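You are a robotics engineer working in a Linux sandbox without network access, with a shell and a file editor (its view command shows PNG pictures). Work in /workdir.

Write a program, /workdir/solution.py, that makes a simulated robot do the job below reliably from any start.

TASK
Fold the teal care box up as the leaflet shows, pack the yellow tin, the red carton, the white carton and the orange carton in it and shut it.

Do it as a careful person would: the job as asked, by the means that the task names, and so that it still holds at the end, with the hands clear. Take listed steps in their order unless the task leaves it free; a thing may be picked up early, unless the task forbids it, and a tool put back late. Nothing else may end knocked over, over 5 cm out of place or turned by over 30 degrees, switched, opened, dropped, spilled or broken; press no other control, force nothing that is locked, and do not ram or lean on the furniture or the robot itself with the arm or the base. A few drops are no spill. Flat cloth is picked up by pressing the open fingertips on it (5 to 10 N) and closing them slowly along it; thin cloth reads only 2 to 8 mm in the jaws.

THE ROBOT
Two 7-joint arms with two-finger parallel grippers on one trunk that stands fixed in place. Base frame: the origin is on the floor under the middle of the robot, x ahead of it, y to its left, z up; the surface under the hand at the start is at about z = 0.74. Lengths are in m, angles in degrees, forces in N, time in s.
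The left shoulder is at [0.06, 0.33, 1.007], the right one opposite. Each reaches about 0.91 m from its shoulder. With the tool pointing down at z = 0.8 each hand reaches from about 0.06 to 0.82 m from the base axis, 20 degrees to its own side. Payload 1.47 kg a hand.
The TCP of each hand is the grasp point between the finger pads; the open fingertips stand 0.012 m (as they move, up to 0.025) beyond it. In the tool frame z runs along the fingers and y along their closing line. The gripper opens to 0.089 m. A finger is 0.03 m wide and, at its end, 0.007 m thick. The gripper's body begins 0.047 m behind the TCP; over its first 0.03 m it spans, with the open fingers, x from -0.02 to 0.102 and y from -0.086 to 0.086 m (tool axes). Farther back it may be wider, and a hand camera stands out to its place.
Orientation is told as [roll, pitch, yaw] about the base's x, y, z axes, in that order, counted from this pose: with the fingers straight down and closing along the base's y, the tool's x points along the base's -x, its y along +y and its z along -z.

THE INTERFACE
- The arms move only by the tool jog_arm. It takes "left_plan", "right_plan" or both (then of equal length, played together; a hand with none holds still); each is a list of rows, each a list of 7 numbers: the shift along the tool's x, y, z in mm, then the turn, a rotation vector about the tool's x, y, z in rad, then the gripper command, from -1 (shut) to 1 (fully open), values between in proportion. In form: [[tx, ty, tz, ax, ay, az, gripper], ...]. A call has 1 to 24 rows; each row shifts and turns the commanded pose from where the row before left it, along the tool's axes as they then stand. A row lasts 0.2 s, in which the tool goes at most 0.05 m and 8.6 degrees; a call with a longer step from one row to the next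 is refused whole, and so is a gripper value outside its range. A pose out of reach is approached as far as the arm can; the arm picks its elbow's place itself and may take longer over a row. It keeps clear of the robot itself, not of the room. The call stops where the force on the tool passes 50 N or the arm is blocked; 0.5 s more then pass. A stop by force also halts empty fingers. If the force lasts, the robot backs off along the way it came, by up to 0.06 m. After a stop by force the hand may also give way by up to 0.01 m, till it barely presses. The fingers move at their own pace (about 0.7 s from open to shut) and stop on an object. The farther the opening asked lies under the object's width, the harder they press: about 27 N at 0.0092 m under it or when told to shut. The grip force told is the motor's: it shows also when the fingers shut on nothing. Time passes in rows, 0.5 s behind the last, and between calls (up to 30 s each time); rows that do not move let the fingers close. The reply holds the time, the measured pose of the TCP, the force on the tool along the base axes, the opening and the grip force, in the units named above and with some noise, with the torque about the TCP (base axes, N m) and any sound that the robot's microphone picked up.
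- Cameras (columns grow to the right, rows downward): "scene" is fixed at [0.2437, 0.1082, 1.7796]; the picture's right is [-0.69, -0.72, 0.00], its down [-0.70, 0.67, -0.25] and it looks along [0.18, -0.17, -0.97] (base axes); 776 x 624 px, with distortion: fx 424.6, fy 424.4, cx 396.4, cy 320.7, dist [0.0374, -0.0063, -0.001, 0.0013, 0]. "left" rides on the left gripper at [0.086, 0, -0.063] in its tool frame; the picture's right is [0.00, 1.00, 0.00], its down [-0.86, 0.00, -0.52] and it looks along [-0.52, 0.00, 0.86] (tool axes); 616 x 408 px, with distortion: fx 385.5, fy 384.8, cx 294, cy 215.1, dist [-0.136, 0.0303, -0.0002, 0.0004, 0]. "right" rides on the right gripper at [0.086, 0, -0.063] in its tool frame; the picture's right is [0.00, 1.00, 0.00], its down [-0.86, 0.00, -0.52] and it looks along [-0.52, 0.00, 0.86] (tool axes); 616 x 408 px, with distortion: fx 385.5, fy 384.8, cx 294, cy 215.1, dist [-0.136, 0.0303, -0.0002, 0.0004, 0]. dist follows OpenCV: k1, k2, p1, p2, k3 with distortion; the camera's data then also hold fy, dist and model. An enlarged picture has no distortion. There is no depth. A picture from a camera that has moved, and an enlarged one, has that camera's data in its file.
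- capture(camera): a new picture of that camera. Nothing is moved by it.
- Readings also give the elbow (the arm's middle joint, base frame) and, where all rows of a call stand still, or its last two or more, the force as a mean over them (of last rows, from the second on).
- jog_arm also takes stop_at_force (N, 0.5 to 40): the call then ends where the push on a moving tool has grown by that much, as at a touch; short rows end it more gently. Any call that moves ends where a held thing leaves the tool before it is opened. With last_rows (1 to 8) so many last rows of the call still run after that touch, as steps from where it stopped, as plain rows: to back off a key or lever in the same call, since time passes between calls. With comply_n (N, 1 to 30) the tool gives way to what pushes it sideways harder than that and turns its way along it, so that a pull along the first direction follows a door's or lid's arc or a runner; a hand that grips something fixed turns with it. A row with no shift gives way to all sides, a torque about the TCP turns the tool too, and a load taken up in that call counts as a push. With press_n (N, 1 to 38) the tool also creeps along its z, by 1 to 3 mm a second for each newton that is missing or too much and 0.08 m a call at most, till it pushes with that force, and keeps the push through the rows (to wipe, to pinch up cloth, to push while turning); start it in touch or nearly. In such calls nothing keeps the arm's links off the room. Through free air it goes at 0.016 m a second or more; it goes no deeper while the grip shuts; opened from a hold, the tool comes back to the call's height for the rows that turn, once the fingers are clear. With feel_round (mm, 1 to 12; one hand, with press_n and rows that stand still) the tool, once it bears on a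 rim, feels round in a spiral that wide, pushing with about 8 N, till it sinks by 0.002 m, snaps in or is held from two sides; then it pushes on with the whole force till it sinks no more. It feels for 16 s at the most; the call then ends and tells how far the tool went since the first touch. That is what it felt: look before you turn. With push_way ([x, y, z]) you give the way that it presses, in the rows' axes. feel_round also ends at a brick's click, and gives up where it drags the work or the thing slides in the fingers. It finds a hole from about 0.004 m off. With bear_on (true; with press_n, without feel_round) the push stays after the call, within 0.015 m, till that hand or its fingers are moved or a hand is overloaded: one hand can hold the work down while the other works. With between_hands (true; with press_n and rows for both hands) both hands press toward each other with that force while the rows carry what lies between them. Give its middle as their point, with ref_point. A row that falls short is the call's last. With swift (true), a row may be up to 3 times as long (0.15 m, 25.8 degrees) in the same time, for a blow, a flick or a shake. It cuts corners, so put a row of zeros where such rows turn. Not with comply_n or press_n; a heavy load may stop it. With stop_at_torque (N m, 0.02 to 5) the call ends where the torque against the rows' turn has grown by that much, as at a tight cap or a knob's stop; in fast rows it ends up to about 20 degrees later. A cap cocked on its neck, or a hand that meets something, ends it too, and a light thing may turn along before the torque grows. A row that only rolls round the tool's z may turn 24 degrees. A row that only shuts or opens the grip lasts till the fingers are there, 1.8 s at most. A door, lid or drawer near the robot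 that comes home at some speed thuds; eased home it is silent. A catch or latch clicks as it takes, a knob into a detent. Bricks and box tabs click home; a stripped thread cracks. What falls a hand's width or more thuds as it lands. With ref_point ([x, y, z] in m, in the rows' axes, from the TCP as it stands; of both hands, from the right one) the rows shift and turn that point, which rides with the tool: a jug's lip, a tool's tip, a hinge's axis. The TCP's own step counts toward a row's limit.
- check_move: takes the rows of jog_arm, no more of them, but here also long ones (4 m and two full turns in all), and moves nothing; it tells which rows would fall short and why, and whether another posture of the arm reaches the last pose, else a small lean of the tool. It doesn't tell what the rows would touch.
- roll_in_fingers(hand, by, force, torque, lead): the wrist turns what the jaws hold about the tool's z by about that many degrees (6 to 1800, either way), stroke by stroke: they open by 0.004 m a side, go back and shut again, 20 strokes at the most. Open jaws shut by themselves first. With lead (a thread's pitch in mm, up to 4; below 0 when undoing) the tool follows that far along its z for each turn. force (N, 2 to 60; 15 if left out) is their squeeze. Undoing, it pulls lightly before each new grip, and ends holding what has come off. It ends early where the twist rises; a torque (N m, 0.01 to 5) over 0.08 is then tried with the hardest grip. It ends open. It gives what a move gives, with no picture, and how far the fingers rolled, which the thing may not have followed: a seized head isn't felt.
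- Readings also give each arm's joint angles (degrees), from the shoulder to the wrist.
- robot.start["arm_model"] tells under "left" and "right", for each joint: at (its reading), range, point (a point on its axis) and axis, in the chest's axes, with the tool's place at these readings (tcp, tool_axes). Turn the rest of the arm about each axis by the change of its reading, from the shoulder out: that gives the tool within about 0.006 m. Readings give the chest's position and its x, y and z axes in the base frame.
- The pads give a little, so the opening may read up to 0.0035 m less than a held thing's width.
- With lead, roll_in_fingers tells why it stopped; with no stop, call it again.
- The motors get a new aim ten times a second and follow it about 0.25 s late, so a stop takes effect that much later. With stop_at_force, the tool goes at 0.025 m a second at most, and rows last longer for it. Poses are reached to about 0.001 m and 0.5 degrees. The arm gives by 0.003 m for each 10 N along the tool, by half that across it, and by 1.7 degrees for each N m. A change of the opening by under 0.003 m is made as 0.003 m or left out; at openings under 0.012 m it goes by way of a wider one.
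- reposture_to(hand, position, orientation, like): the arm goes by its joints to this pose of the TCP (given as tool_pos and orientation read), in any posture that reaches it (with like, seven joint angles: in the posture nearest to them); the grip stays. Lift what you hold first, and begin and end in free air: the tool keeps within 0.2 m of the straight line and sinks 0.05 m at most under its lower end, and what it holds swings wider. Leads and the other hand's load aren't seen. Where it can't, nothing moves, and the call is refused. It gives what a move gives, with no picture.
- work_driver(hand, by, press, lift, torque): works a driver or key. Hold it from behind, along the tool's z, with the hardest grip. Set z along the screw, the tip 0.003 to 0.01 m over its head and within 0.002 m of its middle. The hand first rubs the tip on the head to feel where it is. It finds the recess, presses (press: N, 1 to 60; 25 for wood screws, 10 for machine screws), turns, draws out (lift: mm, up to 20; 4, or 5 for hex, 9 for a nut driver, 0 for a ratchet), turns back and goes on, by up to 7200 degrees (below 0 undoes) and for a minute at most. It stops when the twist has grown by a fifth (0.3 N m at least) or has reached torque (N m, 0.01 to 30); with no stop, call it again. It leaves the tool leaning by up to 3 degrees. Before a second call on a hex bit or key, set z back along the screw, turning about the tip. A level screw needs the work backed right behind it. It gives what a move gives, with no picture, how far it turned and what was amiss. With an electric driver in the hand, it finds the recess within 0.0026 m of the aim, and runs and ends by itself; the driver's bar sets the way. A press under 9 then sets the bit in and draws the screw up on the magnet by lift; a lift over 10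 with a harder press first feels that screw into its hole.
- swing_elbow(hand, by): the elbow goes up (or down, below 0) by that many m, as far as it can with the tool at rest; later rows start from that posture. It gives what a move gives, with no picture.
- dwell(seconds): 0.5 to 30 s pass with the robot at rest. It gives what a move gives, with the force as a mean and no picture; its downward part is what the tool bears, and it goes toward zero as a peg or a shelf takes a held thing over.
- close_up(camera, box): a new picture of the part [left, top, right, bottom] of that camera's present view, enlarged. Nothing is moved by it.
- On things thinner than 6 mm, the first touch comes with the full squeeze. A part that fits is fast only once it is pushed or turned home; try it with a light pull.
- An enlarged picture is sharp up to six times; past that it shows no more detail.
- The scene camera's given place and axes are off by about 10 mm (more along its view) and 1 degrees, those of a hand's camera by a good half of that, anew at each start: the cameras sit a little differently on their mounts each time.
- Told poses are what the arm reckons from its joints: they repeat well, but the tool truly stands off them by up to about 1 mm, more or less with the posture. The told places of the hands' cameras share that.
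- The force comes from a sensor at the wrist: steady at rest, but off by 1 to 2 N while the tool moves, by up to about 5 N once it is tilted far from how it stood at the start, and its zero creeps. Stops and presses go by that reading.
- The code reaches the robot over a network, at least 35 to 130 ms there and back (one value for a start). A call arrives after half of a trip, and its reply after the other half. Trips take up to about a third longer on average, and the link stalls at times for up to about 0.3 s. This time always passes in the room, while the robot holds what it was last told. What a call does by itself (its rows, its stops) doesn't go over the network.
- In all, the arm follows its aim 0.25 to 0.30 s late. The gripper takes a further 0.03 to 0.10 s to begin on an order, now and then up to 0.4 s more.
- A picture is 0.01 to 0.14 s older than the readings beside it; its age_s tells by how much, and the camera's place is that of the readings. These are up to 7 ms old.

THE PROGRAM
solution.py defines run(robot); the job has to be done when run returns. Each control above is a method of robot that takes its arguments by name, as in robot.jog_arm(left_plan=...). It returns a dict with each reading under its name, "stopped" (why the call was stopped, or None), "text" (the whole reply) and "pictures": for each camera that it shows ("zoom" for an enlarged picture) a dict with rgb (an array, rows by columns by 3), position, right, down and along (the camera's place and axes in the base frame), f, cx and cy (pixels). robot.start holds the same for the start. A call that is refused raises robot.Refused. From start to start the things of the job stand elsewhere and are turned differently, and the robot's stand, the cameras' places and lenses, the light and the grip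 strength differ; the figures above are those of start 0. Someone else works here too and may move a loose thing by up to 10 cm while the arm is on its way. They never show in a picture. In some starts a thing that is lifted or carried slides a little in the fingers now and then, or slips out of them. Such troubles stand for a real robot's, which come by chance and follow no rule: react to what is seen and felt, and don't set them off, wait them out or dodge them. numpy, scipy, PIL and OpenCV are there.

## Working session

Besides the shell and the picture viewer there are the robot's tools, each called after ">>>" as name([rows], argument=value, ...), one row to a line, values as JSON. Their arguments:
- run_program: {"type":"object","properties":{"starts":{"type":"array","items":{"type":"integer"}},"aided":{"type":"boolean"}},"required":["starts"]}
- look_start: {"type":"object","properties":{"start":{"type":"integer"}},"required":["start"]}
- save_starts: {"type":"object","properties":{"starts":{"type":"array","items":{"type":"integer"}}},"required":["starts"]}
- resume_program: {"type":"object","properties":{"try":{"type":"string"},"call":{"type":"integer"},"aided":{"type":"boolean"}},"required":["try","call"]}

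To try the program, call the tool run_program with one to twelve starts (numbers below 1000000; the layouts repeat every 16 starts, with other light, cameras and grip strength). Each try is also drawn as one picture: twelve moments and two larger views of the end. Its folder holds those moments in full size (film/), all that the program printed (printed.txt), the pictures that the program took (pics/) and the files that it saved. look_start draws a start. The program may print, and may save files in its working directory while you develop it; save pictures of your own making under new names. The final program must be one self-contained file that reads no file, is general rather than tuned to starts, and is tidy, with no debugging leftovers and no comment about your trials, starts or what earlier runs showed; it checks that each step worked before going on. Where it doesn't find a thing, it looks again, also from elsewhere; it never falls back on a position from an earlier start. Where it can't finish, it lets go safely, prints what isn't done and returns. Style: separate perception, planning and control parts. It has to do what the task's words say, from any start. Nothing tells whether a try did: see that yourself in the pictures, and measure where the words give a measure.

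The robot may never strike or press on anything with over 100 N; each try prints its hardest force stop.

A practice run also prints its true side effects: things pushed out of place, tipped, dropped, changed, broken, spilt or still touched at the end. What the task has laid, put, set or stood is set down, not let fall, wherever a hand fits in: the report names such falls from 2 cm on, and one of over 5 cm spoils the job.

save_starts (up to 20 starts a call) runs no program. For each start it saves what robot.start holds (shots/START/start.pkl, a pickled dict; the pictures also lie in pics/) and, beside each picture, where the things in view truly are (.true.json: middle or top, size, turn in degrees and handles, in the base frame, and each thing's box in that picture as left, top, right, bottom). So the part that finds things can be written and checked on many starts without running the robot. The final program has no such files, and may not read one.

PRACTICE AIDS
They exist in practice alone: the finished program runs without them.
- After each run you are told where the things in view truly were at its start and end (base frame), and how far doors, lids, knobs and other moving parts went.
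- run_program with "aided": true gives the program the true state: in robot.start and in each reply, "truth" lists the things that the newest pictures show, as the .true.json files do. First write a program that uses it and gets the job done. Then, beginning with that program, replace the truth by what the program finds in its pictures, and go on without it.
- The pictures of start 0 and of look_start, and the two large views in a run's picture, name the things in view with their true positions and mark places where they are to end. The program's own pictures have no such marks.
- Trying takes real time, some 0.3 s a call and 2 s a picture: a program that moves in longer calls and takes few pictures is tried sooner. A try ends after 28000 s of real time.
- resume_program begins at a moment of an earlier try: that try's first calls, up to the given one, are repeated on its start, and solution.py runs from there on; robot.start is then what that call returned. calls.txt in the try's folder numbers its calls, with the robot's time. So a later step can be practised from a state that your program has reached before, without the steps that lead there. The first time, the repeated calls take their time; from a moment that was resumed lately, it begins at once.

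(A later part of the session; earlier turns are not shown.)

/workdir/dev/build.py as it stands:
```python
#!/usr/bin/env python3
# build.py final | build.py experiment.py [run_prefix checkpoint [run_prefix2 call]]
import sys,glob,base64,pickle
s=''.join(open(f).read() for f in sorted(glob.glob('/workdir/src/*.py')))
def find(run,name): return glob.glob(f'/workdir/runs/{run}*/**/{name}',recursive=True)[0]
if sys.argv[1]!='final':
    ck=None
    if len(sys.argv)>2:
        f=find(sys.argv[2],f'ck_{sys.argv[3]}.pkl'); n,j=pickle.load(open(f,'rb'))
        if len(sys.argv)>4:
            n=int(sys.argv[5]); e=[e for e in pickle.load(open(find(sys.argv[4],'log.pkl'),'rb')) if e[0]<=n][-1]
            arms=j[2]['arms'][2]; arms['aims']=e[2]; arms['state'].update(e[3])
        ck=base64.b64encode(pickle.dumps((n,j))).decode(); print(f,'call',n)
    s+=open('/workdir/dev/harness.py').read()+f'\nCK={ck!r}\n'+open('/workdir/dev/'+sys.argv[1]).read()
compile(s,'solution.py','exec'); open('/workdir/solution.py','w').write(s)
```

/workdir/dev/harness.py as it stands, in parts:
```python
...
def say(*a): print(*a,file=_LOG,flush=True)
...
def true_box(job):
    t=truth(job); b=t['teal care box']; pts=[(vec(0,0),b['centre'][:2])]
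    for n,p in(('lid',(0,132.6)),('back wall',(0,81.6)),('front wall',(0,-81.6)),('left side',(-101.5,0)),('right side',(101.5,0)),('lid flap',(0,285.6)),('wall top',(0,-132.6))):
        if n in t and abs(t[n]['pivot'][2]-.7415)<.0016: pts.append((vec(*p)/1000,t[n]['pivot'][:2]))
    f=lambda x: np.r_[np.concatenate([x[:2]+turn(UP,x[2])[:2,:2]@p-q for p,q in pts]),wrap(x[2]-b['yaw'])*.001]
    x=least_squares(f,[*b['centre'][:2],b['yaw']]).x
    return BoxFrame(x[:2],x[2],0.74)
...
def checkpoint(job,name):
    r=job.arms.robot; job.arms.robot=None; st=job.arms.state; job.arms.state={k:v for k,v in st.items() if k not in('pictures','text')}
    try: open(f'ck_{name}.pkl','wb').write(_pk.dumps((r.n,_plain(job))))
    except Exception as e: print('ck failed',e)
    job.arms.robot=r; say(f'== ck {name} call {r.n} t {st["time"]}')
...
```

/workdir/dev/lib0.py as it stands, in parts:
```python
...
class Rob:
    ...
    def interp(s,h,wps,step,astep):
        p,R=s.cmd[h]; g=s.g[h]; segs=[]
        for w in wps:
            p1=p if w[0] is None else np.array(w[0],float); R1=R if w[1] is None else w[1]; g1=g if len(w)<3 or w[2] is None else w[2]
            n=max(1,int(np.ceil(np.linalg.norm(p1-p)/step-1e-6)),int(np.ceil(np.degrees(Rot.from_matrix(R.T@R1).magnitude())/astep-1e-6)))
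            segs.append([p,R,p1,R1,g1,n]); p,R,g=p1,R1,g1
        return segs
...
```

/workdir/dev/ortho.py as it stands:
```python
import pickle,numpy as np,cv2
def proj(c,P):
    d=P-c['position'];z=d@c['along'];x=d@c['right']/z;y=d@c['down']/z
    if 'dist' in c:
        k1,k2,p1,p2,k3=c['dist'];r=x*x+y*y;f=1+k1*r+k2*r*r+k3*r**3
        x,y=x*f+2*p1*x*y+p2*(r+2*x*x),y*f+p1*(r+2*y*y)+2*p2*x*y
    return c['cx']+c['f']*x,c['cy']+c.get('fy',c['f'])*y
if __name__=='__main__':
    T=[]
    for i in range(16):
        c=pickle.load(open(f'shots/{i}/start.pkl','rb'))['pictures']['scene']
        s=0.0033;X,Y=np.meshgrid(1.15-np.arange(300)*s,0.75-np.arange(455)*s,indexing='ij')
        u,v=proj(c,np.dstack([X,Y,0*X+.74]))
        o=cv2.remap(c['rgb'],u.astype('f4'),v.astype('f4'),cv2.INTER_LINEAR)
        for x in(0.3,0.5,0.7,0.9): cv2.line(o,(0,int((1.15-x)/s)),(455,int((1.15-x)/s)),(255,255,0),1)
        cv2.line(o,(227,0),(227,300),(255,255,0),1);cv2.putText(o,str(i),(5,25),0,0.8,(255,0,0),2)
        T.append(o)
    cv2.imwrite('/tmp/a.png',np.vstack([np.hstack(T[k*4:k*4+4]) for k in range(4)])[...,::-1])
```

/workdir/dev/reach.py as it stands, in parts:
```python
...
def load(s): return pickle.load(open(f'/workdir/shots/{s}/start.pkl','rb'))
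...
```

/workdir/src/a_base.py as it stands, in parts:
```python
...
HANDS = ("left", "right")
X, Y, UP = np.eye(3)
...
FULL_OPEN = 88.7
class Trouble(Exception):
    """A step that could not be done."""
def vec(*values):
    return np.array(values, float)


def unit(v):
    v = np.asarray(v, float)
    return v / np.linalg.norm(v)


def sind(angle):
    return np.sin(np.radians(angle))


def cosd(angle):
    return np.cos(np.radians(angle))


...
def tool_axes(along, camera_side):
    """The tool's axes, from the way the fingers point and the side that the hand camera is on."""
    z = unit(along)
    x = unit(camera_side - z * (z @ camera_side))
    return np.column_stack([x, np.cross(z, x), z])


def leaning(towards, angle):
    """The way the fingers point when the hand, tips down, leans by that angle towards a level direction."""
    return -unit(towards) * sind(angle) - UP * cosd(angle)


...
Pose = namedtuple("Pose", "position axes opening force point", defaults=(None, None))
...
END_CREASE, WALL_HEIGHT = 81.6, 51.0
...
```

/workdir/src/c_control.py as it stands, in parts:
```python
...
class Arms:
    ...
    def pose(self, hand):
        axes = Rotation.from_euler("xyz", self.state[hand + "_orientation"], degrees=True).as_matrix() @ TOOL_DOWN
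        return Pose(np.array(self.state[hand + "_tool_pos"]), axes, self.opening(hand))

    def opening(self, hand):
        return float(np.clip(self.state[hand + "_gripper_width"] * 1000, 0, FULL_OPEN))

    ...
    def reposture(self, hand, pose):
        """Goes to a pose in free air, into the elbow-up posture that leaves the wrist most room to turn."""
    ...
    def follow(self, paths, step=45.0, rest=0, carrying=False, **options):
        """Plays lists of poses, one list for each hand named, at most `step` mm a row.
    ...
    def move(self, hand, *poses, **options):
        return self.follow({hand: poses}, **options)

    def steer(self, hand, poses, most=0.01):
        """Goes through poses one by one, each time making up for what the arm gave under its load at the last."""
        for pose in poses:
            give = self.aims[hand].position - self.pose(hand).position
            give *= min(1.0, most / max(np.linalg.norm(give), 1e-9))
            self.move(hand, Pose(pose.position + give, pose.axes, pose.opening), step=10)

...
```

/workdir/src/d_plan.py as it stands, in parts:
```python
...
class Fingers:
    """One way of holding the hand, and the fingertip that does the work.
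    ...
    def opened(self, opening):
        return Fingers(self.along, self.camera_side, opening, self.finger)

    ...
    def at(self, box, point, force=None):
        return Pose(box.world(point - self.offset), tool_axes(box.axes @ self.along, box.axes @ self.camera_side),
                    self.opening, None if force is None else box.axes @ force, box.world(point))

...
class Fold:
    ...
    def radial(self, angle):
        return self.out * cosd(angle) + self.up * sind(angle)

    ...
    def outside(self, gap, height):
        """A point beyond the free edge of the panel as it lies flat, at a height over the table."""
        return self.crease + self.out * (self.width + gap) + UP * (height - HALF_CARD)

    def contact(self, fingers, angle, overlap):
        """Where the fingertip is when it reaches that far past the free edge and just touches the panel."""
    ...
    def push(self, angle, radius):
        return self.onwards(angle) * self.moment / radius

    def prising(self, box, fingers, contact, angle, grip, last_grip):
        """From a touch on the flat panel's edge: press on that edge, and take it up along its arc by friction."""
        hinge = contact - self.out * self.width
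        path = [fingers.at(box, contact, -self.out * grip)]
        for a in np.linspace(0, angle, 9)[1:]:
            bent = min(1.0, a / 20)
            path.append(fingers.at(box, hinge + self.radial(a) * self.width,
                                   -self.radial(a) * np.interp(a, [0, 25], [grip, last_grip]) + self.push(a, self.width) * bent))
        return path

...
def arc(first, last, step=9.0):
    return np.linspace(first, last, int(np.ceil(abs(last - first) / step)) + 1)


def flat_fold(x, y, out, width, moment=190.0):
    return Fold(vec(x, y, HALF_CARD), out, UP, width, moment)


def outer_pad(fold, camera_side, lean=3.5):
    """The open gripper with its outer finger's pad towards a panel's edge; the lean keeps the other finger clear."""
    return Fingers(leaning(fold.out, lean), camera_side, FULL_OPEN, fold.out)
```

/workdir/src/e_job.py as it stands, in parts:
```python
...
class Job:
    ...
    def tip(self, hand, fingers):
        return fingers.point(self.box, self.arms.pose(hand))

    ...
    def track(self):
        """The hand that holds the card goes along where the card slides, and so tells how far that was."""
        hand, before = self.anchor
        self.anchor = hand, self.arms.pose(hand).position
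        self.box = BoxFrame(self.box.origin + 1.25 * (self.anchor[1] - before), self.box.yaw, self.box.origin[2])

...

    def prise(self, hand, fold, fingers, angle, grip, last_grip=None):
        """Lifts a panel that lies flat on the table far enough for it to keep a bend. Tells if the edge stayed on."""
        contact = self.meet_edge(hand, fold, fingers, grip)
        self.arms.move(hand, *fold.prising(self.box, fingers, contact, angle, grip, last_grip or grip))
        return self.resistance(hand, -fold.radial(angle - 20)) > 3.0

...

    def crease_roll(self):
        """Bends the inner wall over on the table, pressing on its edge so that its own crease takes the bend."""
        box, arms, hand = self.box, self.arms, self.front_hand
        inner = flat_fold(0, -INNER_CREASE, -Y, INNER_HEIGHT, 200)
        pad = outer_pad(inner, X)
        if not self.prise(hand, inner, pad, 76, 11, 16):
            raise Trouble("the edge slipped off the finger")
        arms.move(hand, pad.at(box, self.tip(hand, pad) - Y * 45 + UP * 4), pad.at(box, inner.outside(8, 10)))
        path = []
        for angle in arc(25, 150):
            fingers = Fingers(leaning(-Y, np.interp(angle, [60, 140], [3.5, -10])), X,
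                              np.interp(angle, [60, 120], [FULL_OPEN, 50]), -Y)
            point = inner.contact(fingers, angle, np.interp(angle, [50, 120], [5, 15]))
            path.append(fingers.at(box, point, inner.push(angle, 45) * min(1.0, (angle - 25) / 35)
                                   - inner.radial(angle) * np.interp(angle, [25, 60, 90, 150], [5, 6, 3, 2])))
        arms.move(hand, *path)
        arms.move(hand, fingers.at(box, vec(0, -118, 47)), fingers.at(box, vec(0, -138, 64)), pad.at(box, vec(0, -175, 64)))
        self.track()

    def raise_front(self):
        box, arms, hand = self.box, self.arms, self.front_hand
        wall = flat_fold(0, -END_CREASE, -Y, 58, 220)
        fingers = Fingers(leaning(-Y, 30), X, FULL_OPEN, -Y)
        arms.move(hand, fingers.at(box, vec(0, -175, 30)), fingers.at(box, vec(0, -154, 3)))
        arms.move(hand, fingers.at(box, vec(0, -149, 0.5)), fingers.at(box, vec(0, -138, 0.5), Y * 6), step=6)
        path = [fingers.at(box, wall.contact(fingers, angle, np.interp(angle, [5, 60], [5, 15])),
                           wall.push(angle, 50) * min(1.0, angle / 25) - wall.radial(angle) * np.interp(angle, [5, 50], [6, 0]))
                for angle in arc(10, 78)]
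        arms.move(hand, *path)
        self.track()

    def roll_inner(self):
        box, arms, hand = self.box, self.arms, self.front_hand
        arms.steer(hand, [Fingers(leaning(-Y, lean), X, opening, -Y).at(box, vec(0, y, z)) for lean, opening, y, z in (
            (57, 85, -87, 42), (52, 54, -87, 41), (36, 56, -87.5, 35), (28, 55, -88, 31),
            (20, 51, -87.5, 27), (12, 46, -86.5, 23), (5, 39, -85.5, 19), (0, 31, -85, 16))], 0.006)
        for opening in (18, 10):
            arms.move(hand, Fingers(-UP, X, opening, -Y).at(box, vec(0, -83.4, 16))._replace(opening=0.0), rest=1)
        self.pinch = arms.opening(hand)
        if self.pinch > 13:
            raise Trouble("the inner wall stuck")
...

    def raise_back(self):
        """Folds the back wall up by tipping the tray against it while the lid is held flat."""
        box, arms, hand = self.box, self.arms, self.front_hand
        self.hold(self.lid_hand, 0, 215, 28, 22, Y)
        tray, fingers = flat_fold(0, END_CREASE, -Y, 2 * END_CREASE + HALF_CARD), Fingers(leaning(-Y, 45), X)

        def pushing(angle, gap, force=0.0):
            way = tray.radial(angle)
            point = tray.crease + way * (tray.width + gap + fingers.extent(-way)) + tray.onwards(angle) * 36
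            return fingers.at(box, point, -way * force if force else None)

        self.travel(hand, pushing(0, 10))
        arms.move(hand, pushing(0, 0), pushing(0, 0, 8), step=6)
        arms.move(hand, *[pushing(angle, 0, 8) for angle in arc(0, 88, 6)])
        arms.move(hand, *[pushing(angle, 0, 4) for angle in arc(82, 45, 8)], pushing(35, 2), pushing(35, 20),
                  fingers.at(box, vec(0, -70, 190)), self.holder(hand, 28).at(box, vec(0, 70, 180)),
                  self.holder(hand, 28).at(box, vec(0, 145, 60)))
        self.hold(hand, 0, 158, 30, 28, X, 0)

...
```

```bash
cd /workdir; python3 - <<'E'
s=open('src/e_job.py').read()
a=s.index("    def crease_roll(self):"); b=s.index("    def raise_back(self):")
s=s[:a]+'''    def crease_roll(self):
        """Bends the inner wall over while the front wall still lies on the table, which softens its creases."""
        box, arms, hand = self.box, self.arms, self.front_hand
        inner = flat_fold(0, -136, -Y, 52.7, 220)
        pad = outer_pad(inner, X)
        if not self.prise(hand, inner, pad, 58, 11):
            raise Trouble("the edge slipped off the finger")
        arms.move(hand, pad.at(box, self.tip(hand, pad) - Y * 35), pad.at(box, inner.outside(8, 10)))
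        path = []
        for angle in arc(20, 132):
            fingers = Fingers(leaning(-Y, np.interp(angle, [60, 140], [3.5, -10])), X,
                              np.interp(angle, [60, 120], [FULL_OPEN, 50]), -Y)
            point = inner.contact(fingers, angle, np.interp(angle, [50, 90], [7, 13]))
            path.append(fingers.at(box, point, inner.push(angle, 45) * min(1.0, (angle - 20) / 25)
                                   - inner.radial(angle) * np.interp(angle, [20, 60, 90], [7, 4, 0])))
        arms.move(hand, *path)
        arms.move(hand, fingers.at(box, vec(0, -125, 45)), fingers.at(box, vec(0, -150, 55)), pad.at(box, vec(0, -185, 55)))
        self.track()

    def raise_front(self):
        box, arms, hand = self.box, self.arms, self.front_hand
        wall = flat_fold(0, -END_CREASE, -Y, 57, 220)
        fingers = Fingers(leaning(-Y, 30), X, FULL_OPEN, -Y)
        arms.move(hand, fingers.at(box, vec(0, -185, 30)), fingers.at(box, vec(0, -160, 3)))
        arms.move(hand, fingers.at(box, vec(0, -149, 0.5)), fingers.at(box, vec(0, -137, 0.5), Y * 5), step=6)
        path = [fingers.at(box, wall.contact(fingers, angle, np.interp(angle, [5, 60], [5, 15])),
                           wall.push(angle, 50) * min(1.0, angle / 25) - wall.radial(angle) * np.interp(angle, [5, 50], [5, 0]))
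                for angle in arc(10, 78)]
        arms.move(hand, *path)
        self.track()

    def roll_inner(self):
        box, arms, hand = self.box, self.arms, self.front_hand

        def astride(lean, opening, y, z):
            return Fingers(leaning(-Y, lean), X, opening, -Y).at(box, vec(0, y, z))

        arms.steer(hand, [astride(*place) for place in (
            (57, 85, -86, 42), (57, 48, -86, 41), (45, 50, -86.5, 38), (36, 51, -87, 35), (29, 51, -87, 31),
            (22, 50, -86.5, 26), (14, 46, -85.5, 19), (5, 40, -85, 12), (-4, 33, -83, 9))], 0.005)
        self.track()
        box = self.box
        for _ in range(5):
            width = arms.opening(hand)
            arms.move(hand, astride(-6, width + 3, -82, 9), rest=1)
            arms.move(hand, astride(-6, max(10, width - 7), -79.5, 9)._replace(opening=0.0), rest=1)
            for lean in (-2, 2, 6):
                arms.move(hand, astride(lean, arms.opening(hand), -83.2 + min(0, lean) * -0.6, 9)._replace(opening=0.0), rest=1)
                if arms.opening(hand) < 12:
                    break
            if arms.opening(hand) < 12:
                break
        self.pinch = arms.opening(hand)
        if self.pinch > 13:
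            raise Trouble("the inner wall stuck")
        fingers = Fingers(-UP, X)
        arms.move(hand, fingers.at(box, vec(0, -78.2, 6), -UP * 12), step=4, rest=1)
        here = self.tip(hand, fingers)
        arms.move(hand, fingers.at(box, here), fingers.opened(36).at(box, here), rest=2)
        arms.move(hand, fingers.opened(36).at(box, vec(0, -78.2, 68)), fingers.at(box, vec(0, -77, 68)), rest=2)
        arms.move(hand, fingers.at(box, vec(0, -77, 54.5)), fingers.at(box, vec(0, -77, 54.2), -UP * 20), step=4, rest=1)
        arms.move(hand, fingers.at(box, vec(0, -77, 75)))

'''+s[b:]
s=s.replace("def prise(self, hand, fold, fingers, angle, grip, last_grip=None):","def prise(self, hand, fold, fingers, angle, grip):").replace("angle, grip, last_grip or grip))","angle, grip))")
open('src/e_job.py','w').write(s)
s=open('src/d_plan.py').read()
s=s.replace("angle, grip, last_grip):","angle, grip):").replace("np.interp(a, [0, 25], [grip, last_grip])","grip")
open('src/d_plan.py','w').write(s)
E
cat > dev/x14.py <<'E'
def experiment(job):
    a=job.arms; F,L=job.front_hand,job.lid_hand
    job.crease_roll(); checkpoint(job,'creased')
    job.raise_front(); checkpoint(job,'front')
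    job.roll_inner(); say('pinch',job.pinch,'clicks',a.clicks)
    job.box=B=true_box(job); checkpoint(job,'seated')
E
python3 dev/build.py x14.py 054 ears
```

```text
/workdir/runs/054_start3/ck_ears.pkl call 42
```

>>> resume_program(try="054_start3", call=42, aided=true)

```text
start 3: the program ran to its end; ended at 154 s after 28 calls; force stops 0; side effects: care box is still touched; picture: runs/058_start3/film.png
truly, at the start (base frame, m): teal care box middle [0.612, -0.19, 0.741], turned 3.0 degrees; yellow tin middle [0.72, 0.224, 0.75], turned 55.0 degrees; teal care box inside top [0.612, -0.188, 0.743], turned 3.0 degrees; red carton middle [0.524, 0.265, 0.75], turned 102.0 degrees; white carton middle [0.505, -0.397, 0.749], turned 117.0 degrees; orange carton middle [0.712, -0.453, 0.75], turned 111.0 degrees; teal care box left front ear middle [0.49, -0.304, 0.741], turned to -0.0 degrees (shut 90.0, open 0.0); teal care box inner wall middle [0.62, -0.354, 0.741], turned to -0.0 degrees (shut 90.0, open 0.0); teal care box wall top middle [0.619, -0.326, 0.741], turned to -0.0 degrees (shut 90.0, open 0.0); teal care box front wall middle [0.617, -0.297, 0.741], turned to -0.0 degrees (shut 90.0, open 0.0); teal care box left lid wing middle [0.485, 0.017, 0.741], turned to 0.0 degrees (shut 90.0, open 0.0); teal care box lid flap middle [0.597, 0.116, 0.741], turned to 0.0 degrees (shut 90.0, open 0.0); teal care box left side middle [0.485, -0.196, 0.741], turned to 0.0 degrees (shut 90.0, open 0.0); teal care box lid middle [0.602, 0.019, 0.741], turned to 0.0 degrees (shut 90.0, open 0.0); teal care box left back ear middle [0.48, -0.09, 0.741], turned to 0.0 degrees (shut 90.0, open 0.0); teal care box right front ear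 middle [0.744, -0.291, 0.741], turned to -0.0 degrees (shut 90.0, open 0.0)
truly, at the end (base frame, m): teal care box middle [0.575, -0.103, 0.741], turned 2.0 degrees; yellow tin middle [0.72, 0.224, 0.75], turned 55.0 degrees; teal care box inside top [0.575, -0.101, 0.743], turned 2.0 degrees; red carton middle [0.524, 0.265, 0.75], turned 102.0 degrees; white carton middle [0.505, -0.397, 0.749], turned 117.0 degrees; orange carton middle [0.712, -0.453, 0.75], turned 111.0 degrees; teal care box wall top middle [0.577, -0.182, 0.793], turned to 86.8 degrees (shut 90.0, open 0.0); teal care box back wall middle [0.572, 0.004, 0.741], turned to 0.3 degrees (shut 90.0, open 0.0); teal care box inner wall middle [0.577, -0.178, 0.768], turned to 92.4 degrees (shut 90.0, open 0.0); teal care box front wall middle [0.577, -0.185, 0.767], turned to 89.4 degrees (shut 90.0, open 0.0); teal care box right back ear middle [0.646, -0.023, 0.767], turned to 89.9 degrees (shut 90.0, open 0.0); teal care box left back ear middle [0.499, -0.028, 0.767], turned to 91.7 degrees (shut 90.0, open 0.0); teal care box left front ear middle [0.504, -0.183, 0.767], turned to 89.6 degrees (shut 90.0, open 0.0); teal care box right front ear middle [0.649, -0.18, 0.767], turned to 89.6 degrees (shut 90.0, open 0.0); teal care box right side middle [0.676, -0.1, 0.767], turned to 89.2 degrees (shut 90.0, open 0.0); teal care box left side middle [0.473, -0.106, 0.767], turned to 89.3 degrees (shut 90.0, open 0.0)
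truly, parts that move: teal care box left front ear turns from 90 (shut) to 0 (open) degrees: -0 at the start, -78.8 to 146.8 on the way, 89.6 at the end; teal care box inner wall turns from 90 (shut) to 0 (open) degrees: -0 at the start, -0 to 108.8 on the way, 92.4 at the end; teal care box wall top turns from 90 (shut) to 0 (open) degrees: -0 at the start, -0 to 106.5 on the way, 86.8 at the end; teal care box front wall turns from 90 (shut) to 0 (open) degrees: -0 at the start, -0.1 to 90.5 on the way, 89.4 at the end; teal care box left lid wing turns from 90 (shut) to 0 (open) degrees: 0 at the start, 0 to 0.6 on the way, 0.6 at the end; teal care box lid flap turns from 90 (shut) to 0 (open) degrees: 0 at the start, 0 to 0 on the way, 0 at the end; teal care box left side turns from 90 (shut) to 0 (open) degrees: 0 at the start, 0 to 162.2 on the way, 89.3 at the end; teal care box lid turns from 90 (shut) to 0 (open) degrees: 0 at the start, -0.4 to 0 on the way, -0.4 at the end
```

```bash
cd /workdir; dev/l | cut -c1-170
```

```text
/workdir/runs/058_start3
43 109s meet_edge<prise |F [0.3 -149.8 7.2] F[-0.1 0.1 0.2] w88 | lbe=92 lfe=77 ls=82 rbe=90 rfe=75 rs=81 d[0 0] 0
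44 110s meet_edge<prise |F [-1.0 -149.8 2.6] F[-0.3 0.4 2.6] w89 |
45 112s meet_edge<prise |F [-0.3 -143.4 2.6] F[0.8 -9.6 2.0] w89 |
46 114s prise<crease_roll |F [-0.3 -119.0 47.6] F[0.5 -9.9 7.7] w89 | iw=27 wt=31
47 116s crease_roll |F [0.5 -152.1 13.2] F[0.4 0.1 0.2] w88 | iw=8 wt=9
48 119s crease_roll |F [0.3 -85.1 28.1] F[0.6 -4.2 1.6] w51 | fw=6 iw=23 rfe=78 wt=106
49 121s crease_roll |F [0.0 -140.4 57.8] F[0.0 0.0 0.0] w89 | fw=1 iw=11 rfe=75 wt=52
== ck creased call 49 t 121.3
50 124s raise_front |F [-0.0 -122.3 25.2] F[-0.0 -0.2 -0.3] w89 |
51 125s raise_front |F [0.4 -96.5 24.6] F[-0.8 -2.8 3.0] w89 |
52 128s raise_front |F [-0.2 -52.5 65.4] F[-0.6 -4.0 0.8] w89 | fw=78 lfe=86 ls=79 rfe=86 rs=77 d[0 1] 0
== ck front call 52 t 127.8
53 129s steer<roll_inner |F [-0.7 -62.2 77.9] F[-1.5 -3.4 -1.0] w86 | fw=85 lfe=91 rfe=93 wt=49 d[0 0] 0
54 130s steer<roll_inner |F [0.4 -72.0 62.8] F[-0.9 -2.4 0.7] w48 | lfe=90 rfe=92 rs=78 wt=46 d[0 0] 1
55 132s steer<roll_inner |F [0.1 -68.8 54.9] F[0.6 -1.3 1.2] w50 | fw=83 iw=12 ls=81 rfe=91 rs=81 wt=58
56 133s steer<roll_inner |F [0.2 -67.4 50.7] F[-0.4 -0.8 2.0] w50 | iw=16 lfe=92 ls=83 rfe=93 rs=82 wt=65
57 134s steer<roll_inner |F [0.0 -64.6 42.7] F[0.2 -0.9 1.7] w50 | fw=85 iw=19 ls=86 rs=86 wt=76
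58 135s steer<roll_inner |F [-0.1 -62.1 35.5] F[0.4 0.5 1.9] w50 | lfe=89 ls=89 rfe=89 rs=89 wt=87
59 136s steer<roll_inner |F [0.0 -63.2 25.4] F[-0.8 0.6 3.5] w47 | fw=88 iw=25 ls=90 rs=90 wt=97
60 138s steer<roll_inner |F [0.1 -64.6 14.4] F[-0.1 1.4 4.0] w40 | iw=42
61 139s steer<roll_inner |F [0.4 -69.2 9.2] F[-0.8 -2.8 5.2] w35 | iw=55
62 140s roll_inner |F [-0.3 -67.6 6.5] F[-0.7 -3.2 0.6] w40 | fw=89 iw=50
63 142s roll_inner |F [-0.1 -71.7 7.9] F[-3.0 -6.9 3.5] w27 | fw=90 iw=77 wt=85 d[0 0] 1 tilt1
64 143s roll_inner |F [-0.2 -74.7 7.7] F[-0.7 -7.3 1.1] w17 | iw=100 wt=71 d[1 0] 1
65 145s roll_inner |F [-0.2 -77.6 7.9] F[1.2 -2.7 -0.7] w10 | iw=109 wt=70
66 146s roll_inner |F [-0.3 -78.4 7.4] F[-2.4 -0.8 14.5] w9 | wt=72
67 149s roll_inner |F [0.5 -78.3 8.7] F[0.1 -0.3 0.0] w36 | iw=101 wt=78
68 151s roll_inner |F [0.1 -77.3 68.0] F[-0.0 -0.2 -0.2] w0 |
69 153s roll_inner |F [-0.0 -76.6 53.3] F[0.7 0.7 19.5] w0 | iw=92 wt=87
   ! ['heard: click, click']
70 154s roll_inner |F [-0.2 -77.6 75.8] F[0.1 -0.3 0.5] w0 |
pinch 10.4 clicks 2
== ck seated call 70 t 154.2
```

```bash
cd /workdir
python3 - <<'E'
import json,numpy as np,glob,pickle
for s in range(16):
    T={}
    for f in glob.glob(f'shots/{s}/pics/*.true.json'):
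        d=json.load(open(f)); d=d if isinstance(d,list) else d['things']
        for t in d: T.setdefault(t['name'],t)
    o=f'{s:2d} '
    for n in('teal care box','yellow tin','red carton','white carton','orange carton'):
        t=T.get(n); o+=f"{n[:3]} {t['centre'][0]:.3f} {t['centre'][1]:6.3f} {t['yaw']:4.0f} | " if t else f'{n[:3]} ?                 | '
    print(o,[n for n in T if 'care box' not in n and 'carton' not in n and 'tin' not in n])
print(np.load('dev/true_poses.npy').round(3))
E
python3 dev/ortho.py; cat dev/reach.py
```

```text
 0 tea 0.568  0.122  160 | yel 0.351  0.174 -166 | red 0.415  0.313  -92 | whi 0.584 -0.296  168 | ora 0.397 -0.336 -147 |  []
 1 tea 0.548 -0.113   -5 | yel 0.773  0.156  -69 | red 0.608  0.465  175 | whi 0.538 -0.450 -173 | ora 0.707 -0.317    4 |  []
 2 tea 0.523  0.029  156 | yel 0.381  0.363 -128 | red 0.524  0.330 -150 | whi 0.427 -0.373  114 | ora 0.708 -0.258   23 |  []
 3 tea 0.612 -0.190    3 | yel 0.720  0.224   55 | red 0.524  0.265  102 | whi 0.505 -0.397  117 | ora 0.712 -0.453  111 |  []
 4 tea 0.537  0.105   15 | yel 0.447  0.487 -149 | red 0.567  0.496 -151 | whi 0.677 -0.329  -83 | ora 0.546 -0.284   22 |  []
 5 tea 0.457 -0.020   33 | yel 0.618  0.363  -50 | red 0.634  0.240 -156 | whi 0.446 -0.386  -40 | ora 0.451 -0.491  157 |  ['leaflet']
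 6 tea 0.525 -0.103   43 | yel 0.673  0.362 -144 | red 0.588  0.188  174 | whi 0.685 -0.463   23 | ora 0.547 -0.414 -178 |  []
 7 tea 0.598 -0.069  -17 | yel 0.471  0.448  -26 | red 0.643  0.349   72 | whi 0.626 -0.445   98 | ora 0.697 -0.340   78 |  []
 8 tea 0.653 -0.052   37 | yel 0.666  0.373   -1 | red 0.699  0.240 -119 | whi 0.593 -0.441   72 | ora 0.700 -0.377   34 |  []
 9 tea 0.392 -0.059   13 | yel 0.447  0.395    1 | red 0.465  0.306 -135 | whi 0.415 -0.505  161 | ora 0.557 -0.384 -154 |  []
10 tea 0.603 -0.061  171 | yel 0.556  0.444   11 | red 0.474  0.245   72 | whi 0.506 -0.471   25 | ora 0.806 -0.457  152 |  []
11 tea 0.494 -0.001   17 | yel 0.419  0.446  111 | red 0.648  0.295  -28 | whi 0.503 -0.408  113 | ora 0.675 -0.263   19 |  []
12 tea 0.569  0.041  -29 | yel 0.511  0.398   50 | red 0.632  0.512  -71 | whi 0.653 -0.297  175 | ora 0.510 -0.344   59 |  []
13 tea 0.624  0.199  146 | yel 0.583  0.622 -154 | red 0.658  0.482 -110 | whi 0.550 -0.195  100 | ora 0.586 -0.285 -154 |  []
14 tea 0.508 -0.112   14 | yel 0.352  0.344  138 | red 0.561  0.279  -99 | whi 0.409 -0.495  -91 | ora 0.647 -0.476 -171 |  []
15 tea 0.552  0.090 -161 | yel 0.472  0.335  -83 | red 0.713  0.277  124 | whi 0.510 -0.281 -114 | ora 0.658 -0.305  112 |  []
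[[ 5.680e-01  1.220e-01  2.802e+00]
 [ 5.480e-01 -1.130e-01 -8.600e-02]
 [ 5.230e-01  2.900e-02  2.724e+00]
 [ 6.120e-01 -1.900e-01  4.800e-02]
 [ 5.370e-01  1.050e-01  2.640e-01]
 [ 4.570e-01 -2.000e-02  5.770e-01]
 [ 5.250e-01 -1.030e-01  7.570e-01]
 [ 5.980e-01 -6.900e-02 -2.930e-01]
 [ 6.530e-01 -5.200e-02  6.410e-01]
 [ 3.920e-01 -5.900e-02  2.210e-01]
 [ 6.030e-01 -6.100e-02  2.976e+00]
 [ 4.940e-01 -1.000e-03  3.000e-01]
 [ 5.690e-01  4.200e-02 -5.110e-01]
 [ 6.240e-01  1.990e-01  2.545e+00]
 [ 5.080e-01 -1.120e-01  2.460e-01]
 [ 5.510e-01  9.000e-02 -2.808e+00]]
import pickle,glob,numpy as np
exec(''.join(open(f).read() for f in sorted(glob.glob('/workdir/src/*.py'))))
np.set_printoptions(precision=3,suppress=True,linewidth=150)
def load(s): return pickle.load(open(f'/workdir/shots/{s}/start.pkl','rb'))
def margin(k,pose):
    """how much further (m) the pose could be from the shoulder, level"""
    sh=k.points[1]; d=pose.position-sh; d[2]=0; d=unit(d); best=-1
    lo,hi=-.1,.25
    def ok(t):
        p=pose._replace(position=pose.position+d*t)
        return min(k.inverse(p,np.radians(Arms.HOME_JOINTS+vec(0,0,0,0,0,0,r)),60)[1] for r in(-110,0,110))<1e-3
    for _ in range(7):
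        m=(lo+hi)/2
        if ok(m): lo=m
        else: hi=m
    return lo
if __name__=='__main__':
    st=load(3); k=Kinematics(st,'right'); print(k.points,k.axes,np.degrees(k.limits),k.tcp,sep='\n')
    for bx,by,ly,z in((.583,-.14,12,80),(.583,-.14,12,13),(.583,-.14,22,80),(.583,-.14,22,13),(.57,-.15,22,80)):
        B=BoxFrame((bx,by),1,.74); fg=Fingers(turn(Y,3)@leaning(-Y,ly),-Y,0.,-X)
        print(bx,by,ly,z,round(margin(k,fg.at(B,vec(149,109,z))),3))
```

View /tmp/a.png

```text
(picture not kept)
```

```bash
cd /workdir; python3 - <<'E'
import json,numpy as np,glob,pickle
np.set_printoptions(precision=2,suppress=True)
for f in glob.glob('shots/*/pics/*.true.json'):
    d=json.load(open(f)); d=d if isinstance(d,list) else d['things']
    for t in d:
        if t['name']=='leaflet': print(f,t)
for s in range(16):
    st=pickle.load(open(f'shots/{s}/start.pkl','rb')); c=st['pictures']['scene']
    print(s,np.array(c['position']),np.array(st['left_tool_pos']),np.array(st['right_tool_pos']),st['left_joint angles'][6],st['right_joint angles'][6],round(st['pictures']['left']['f']),st['pictures']['left']['rgb'].shape,st['chest position'])
print(st['pictures']['left'].keys()); print(st['arm_model']['left']['range'])
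c=st['pictures']['left']; print({k:v for k,v in c.items() if k!='rgb'})
E
```

```text
shots/5/pics/000_scene.true.json {'name': 'leaflet', 'centre': [0.784, -0.058, 0.873], 'size': [0.42, 0.193, 0.265], 'yaw': -86.0, 'tilt': 0, 'foot_top_z': [0.74, 1.005], 'box': [200, 9, 473, 267]}
shots/5/pics/000_right.true.json {'name': 'leaflet', 'centre': [0.784, -0.058, 0.873], 'size': [0.42, 0.193, 0.265], 'yaw': -86.0, 'tilt': 0, 'foot_top_z': [0.74, 1.005], 'box': [269, 204, 630, 450]}
shots/5/pics/000_left.true.json {'name': 'leaflet', 'centre': [0.784, -0.058, 0.873], 'size': [0.42, 0.193, 0.265], 'yaw': -86.0, 'tilt': 0, 'foot_top_z': [0.74, 1.005], 'box': [-3, 293, 307, 450]}
0 [0.24 0.11 1.78] [0.45 0.26 1.04] [ 0.42 -0.19  1.06] -150.5 -138.9 386 (408, 616, 3) [-0.0, 0.0, 1.0069]
1 [0.38 0.03 1.87] [0.44 0.15 0.99] [ 0.41 -0.21  1.05] -152.1 -138.7 386 (408, 616, 3) [0.0001, -0.0, 1.007]
2 [ 0.18 -0.02  1.76] [0.49 0.21 0.98] [ 0.42 -0.2   1.06] -138.4 -138.9 386 (408, 616, 3) [-0.0001, 0.0001, 1.0072]
3 [ 0.46 -0.13  1.82] [0.45 0.13 1.01] [ 0.51 -0.42  0.98] -150.7 153.6 386 (408, 616, 3) [0.0001, -0.0001, 1.0071]
4 [0.23 0.11 1.84] [0.46 0.27 1.  ] [ 0.62 -0.2   0.98] -145.2 -153.0 386 (408, 616, 3) [-0.0, 0.0001, 1.0071]
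5 [0.05 0.18 2.13] [0.37 0.13 1.08] [ 0.58 -0.25  1.  ] -138.4 -144.4 386 (408, 616, 3) [-0.0001, -0.0001, 1.007]
6 [0.36 0.09 1.84] [0.45 0.08 1.05] [ 0.55 -0.34  1.03] -148.3 156.5 386 (408, 616, 3) [0.0001, 0.0, 1.007]
7 [ 0.25 -0.05  1.82] [0.61 0.23 0.98] [ 0.42 -0.2   1.03] -158.6 -138.7 386 (408, 616, 3) [-0.0001, 0.0003, 1.0069]
8 [ 0.36 -0.21  1.75] [0.45 0.12 1.05] [ 0.39 -0.25  1.08] -150.0 -138.9 386 (408, 616, 3) [0.0002, -0.0001, 1.0069]
9 [0.07 0.04 1.79] [0.44 0.14 1.07] [ 0.38 -0.27  1.07] -148.7 -139.1 386 (408, 616, 3) [-0.0001, 0.0001, 1.007]
10 [ 0.44 -0.8   1.55] [0.37 0.12 1.08] [ 0.41 -0.21  1.05] -138.5 -138.4 386 (408, 616, 3) [-0.0001, -0.0002, 1.0068]
11 [ 0.19 -0.12  2.16] [0.43 0.17 1.03] [ 0.43 -0.18  1.04] -153.2 -139.6 386 (408, 616, 3) [-0.0, -0.0001, 1.0068]
12 [ 0.33 -0.04  1.82] [0.39 0.26 1.08] [ 0.45 -0.12  1.01] -145.3 -150.7 386 (408, 616, 3) [0.0001, -0.0, 1.0072]
13 [0.37 0.47 1.78] [0.49 0.37 1.05] [ 0.46 -0.03  0.99] 164.5 -141.6 386 (408, 616, 3) [-0.0001, 0.0, 1.007]
14 [0.24 0.24 1.8 ] [0.45 0.12 1.  ] [ 0.37 -0.27  1.08] -150.9 -139.3 386 (408, 616, 3) [0.0001, -0.0001, 1.007]
15 [0.45 0.11 1.75] [0.56 0.23 0.98] [ 0.43 -0.16  1.02] -141.8 -140.7 386 (408, 616, 3) [0.0, 0.0, 1.007]
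dict_keys(['position', 'right', 'down', 'along', 'f', 'cx', 'cy', 'fy', 'dist', 'model', 'age_s', 'rgb'])
[[-175.0, 175.0], [-116.0, 118.0], [-175.0, 175.0], [-3.0, 181.0], [-175.0, 175.0], [-95.0, 178.0], [-175.0, 175.0]]
{'position': array([0.48, 0.23, 1.04]), 'right': array([ 0.,  1., -0.]), 'down': array([ 0.86, -0.  ,  0.52]), 'along': array([ 0.52, -0.  , -0.86]), 'f': 385.5, 'cx': 294.0, 'cy': 215.1, 'fy': 384.8, 'dist': array([-0.14,  0.03, -0.  ,  0.  ,  0.  ]), 'model': 'radial', 'age_s': 0.031}
```

```bash
cd /workdir; cat > dev/x15.py <<'E'
def view(cam,side,tilt):
    axes=tool_axes(-UP*cosd(tilt)+unit(side)*sind(tilt),unit(side))
    return Pose(cam-axes@vec(.086,0,-.063),axes,88.7)
def experiment(job):
    a=job.arms; SG={'left':1,'right':-1}
    a.follow({h:[a.pose(h)._replace(position=vec(min(.42,a.pose(h).position[0]),.3*sg,1.13))] for h,sg in SG.items()})
    for h,sg in SG.items(): a.reposture(h,view(vec(.5,.36*sg,1.22),X,31))
    def cap():
        for h in HANDS: a.robot.capture(camera=h); say(h,a.state[h+'_joint angles'])
    cap()
    a.follow({h:[view(vec(.6,.17*sg,1.13),X-Y*sg*.0,0)] for h,sg in SG.items()},rest=1); cap()
    a.follow({h:[view(vec(.5,.28*sg,1.13),Y*sg,10)] for h,sg in SG.items()},rest=1); cap()
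    a.follow({h:[view(vec(.55,.36*sg,1.15),Y*sg,31)] for h,sg in SG.items()},rest=1); cap()
E
python3 dev/build.py x15.py
```

```text
(no output)
```

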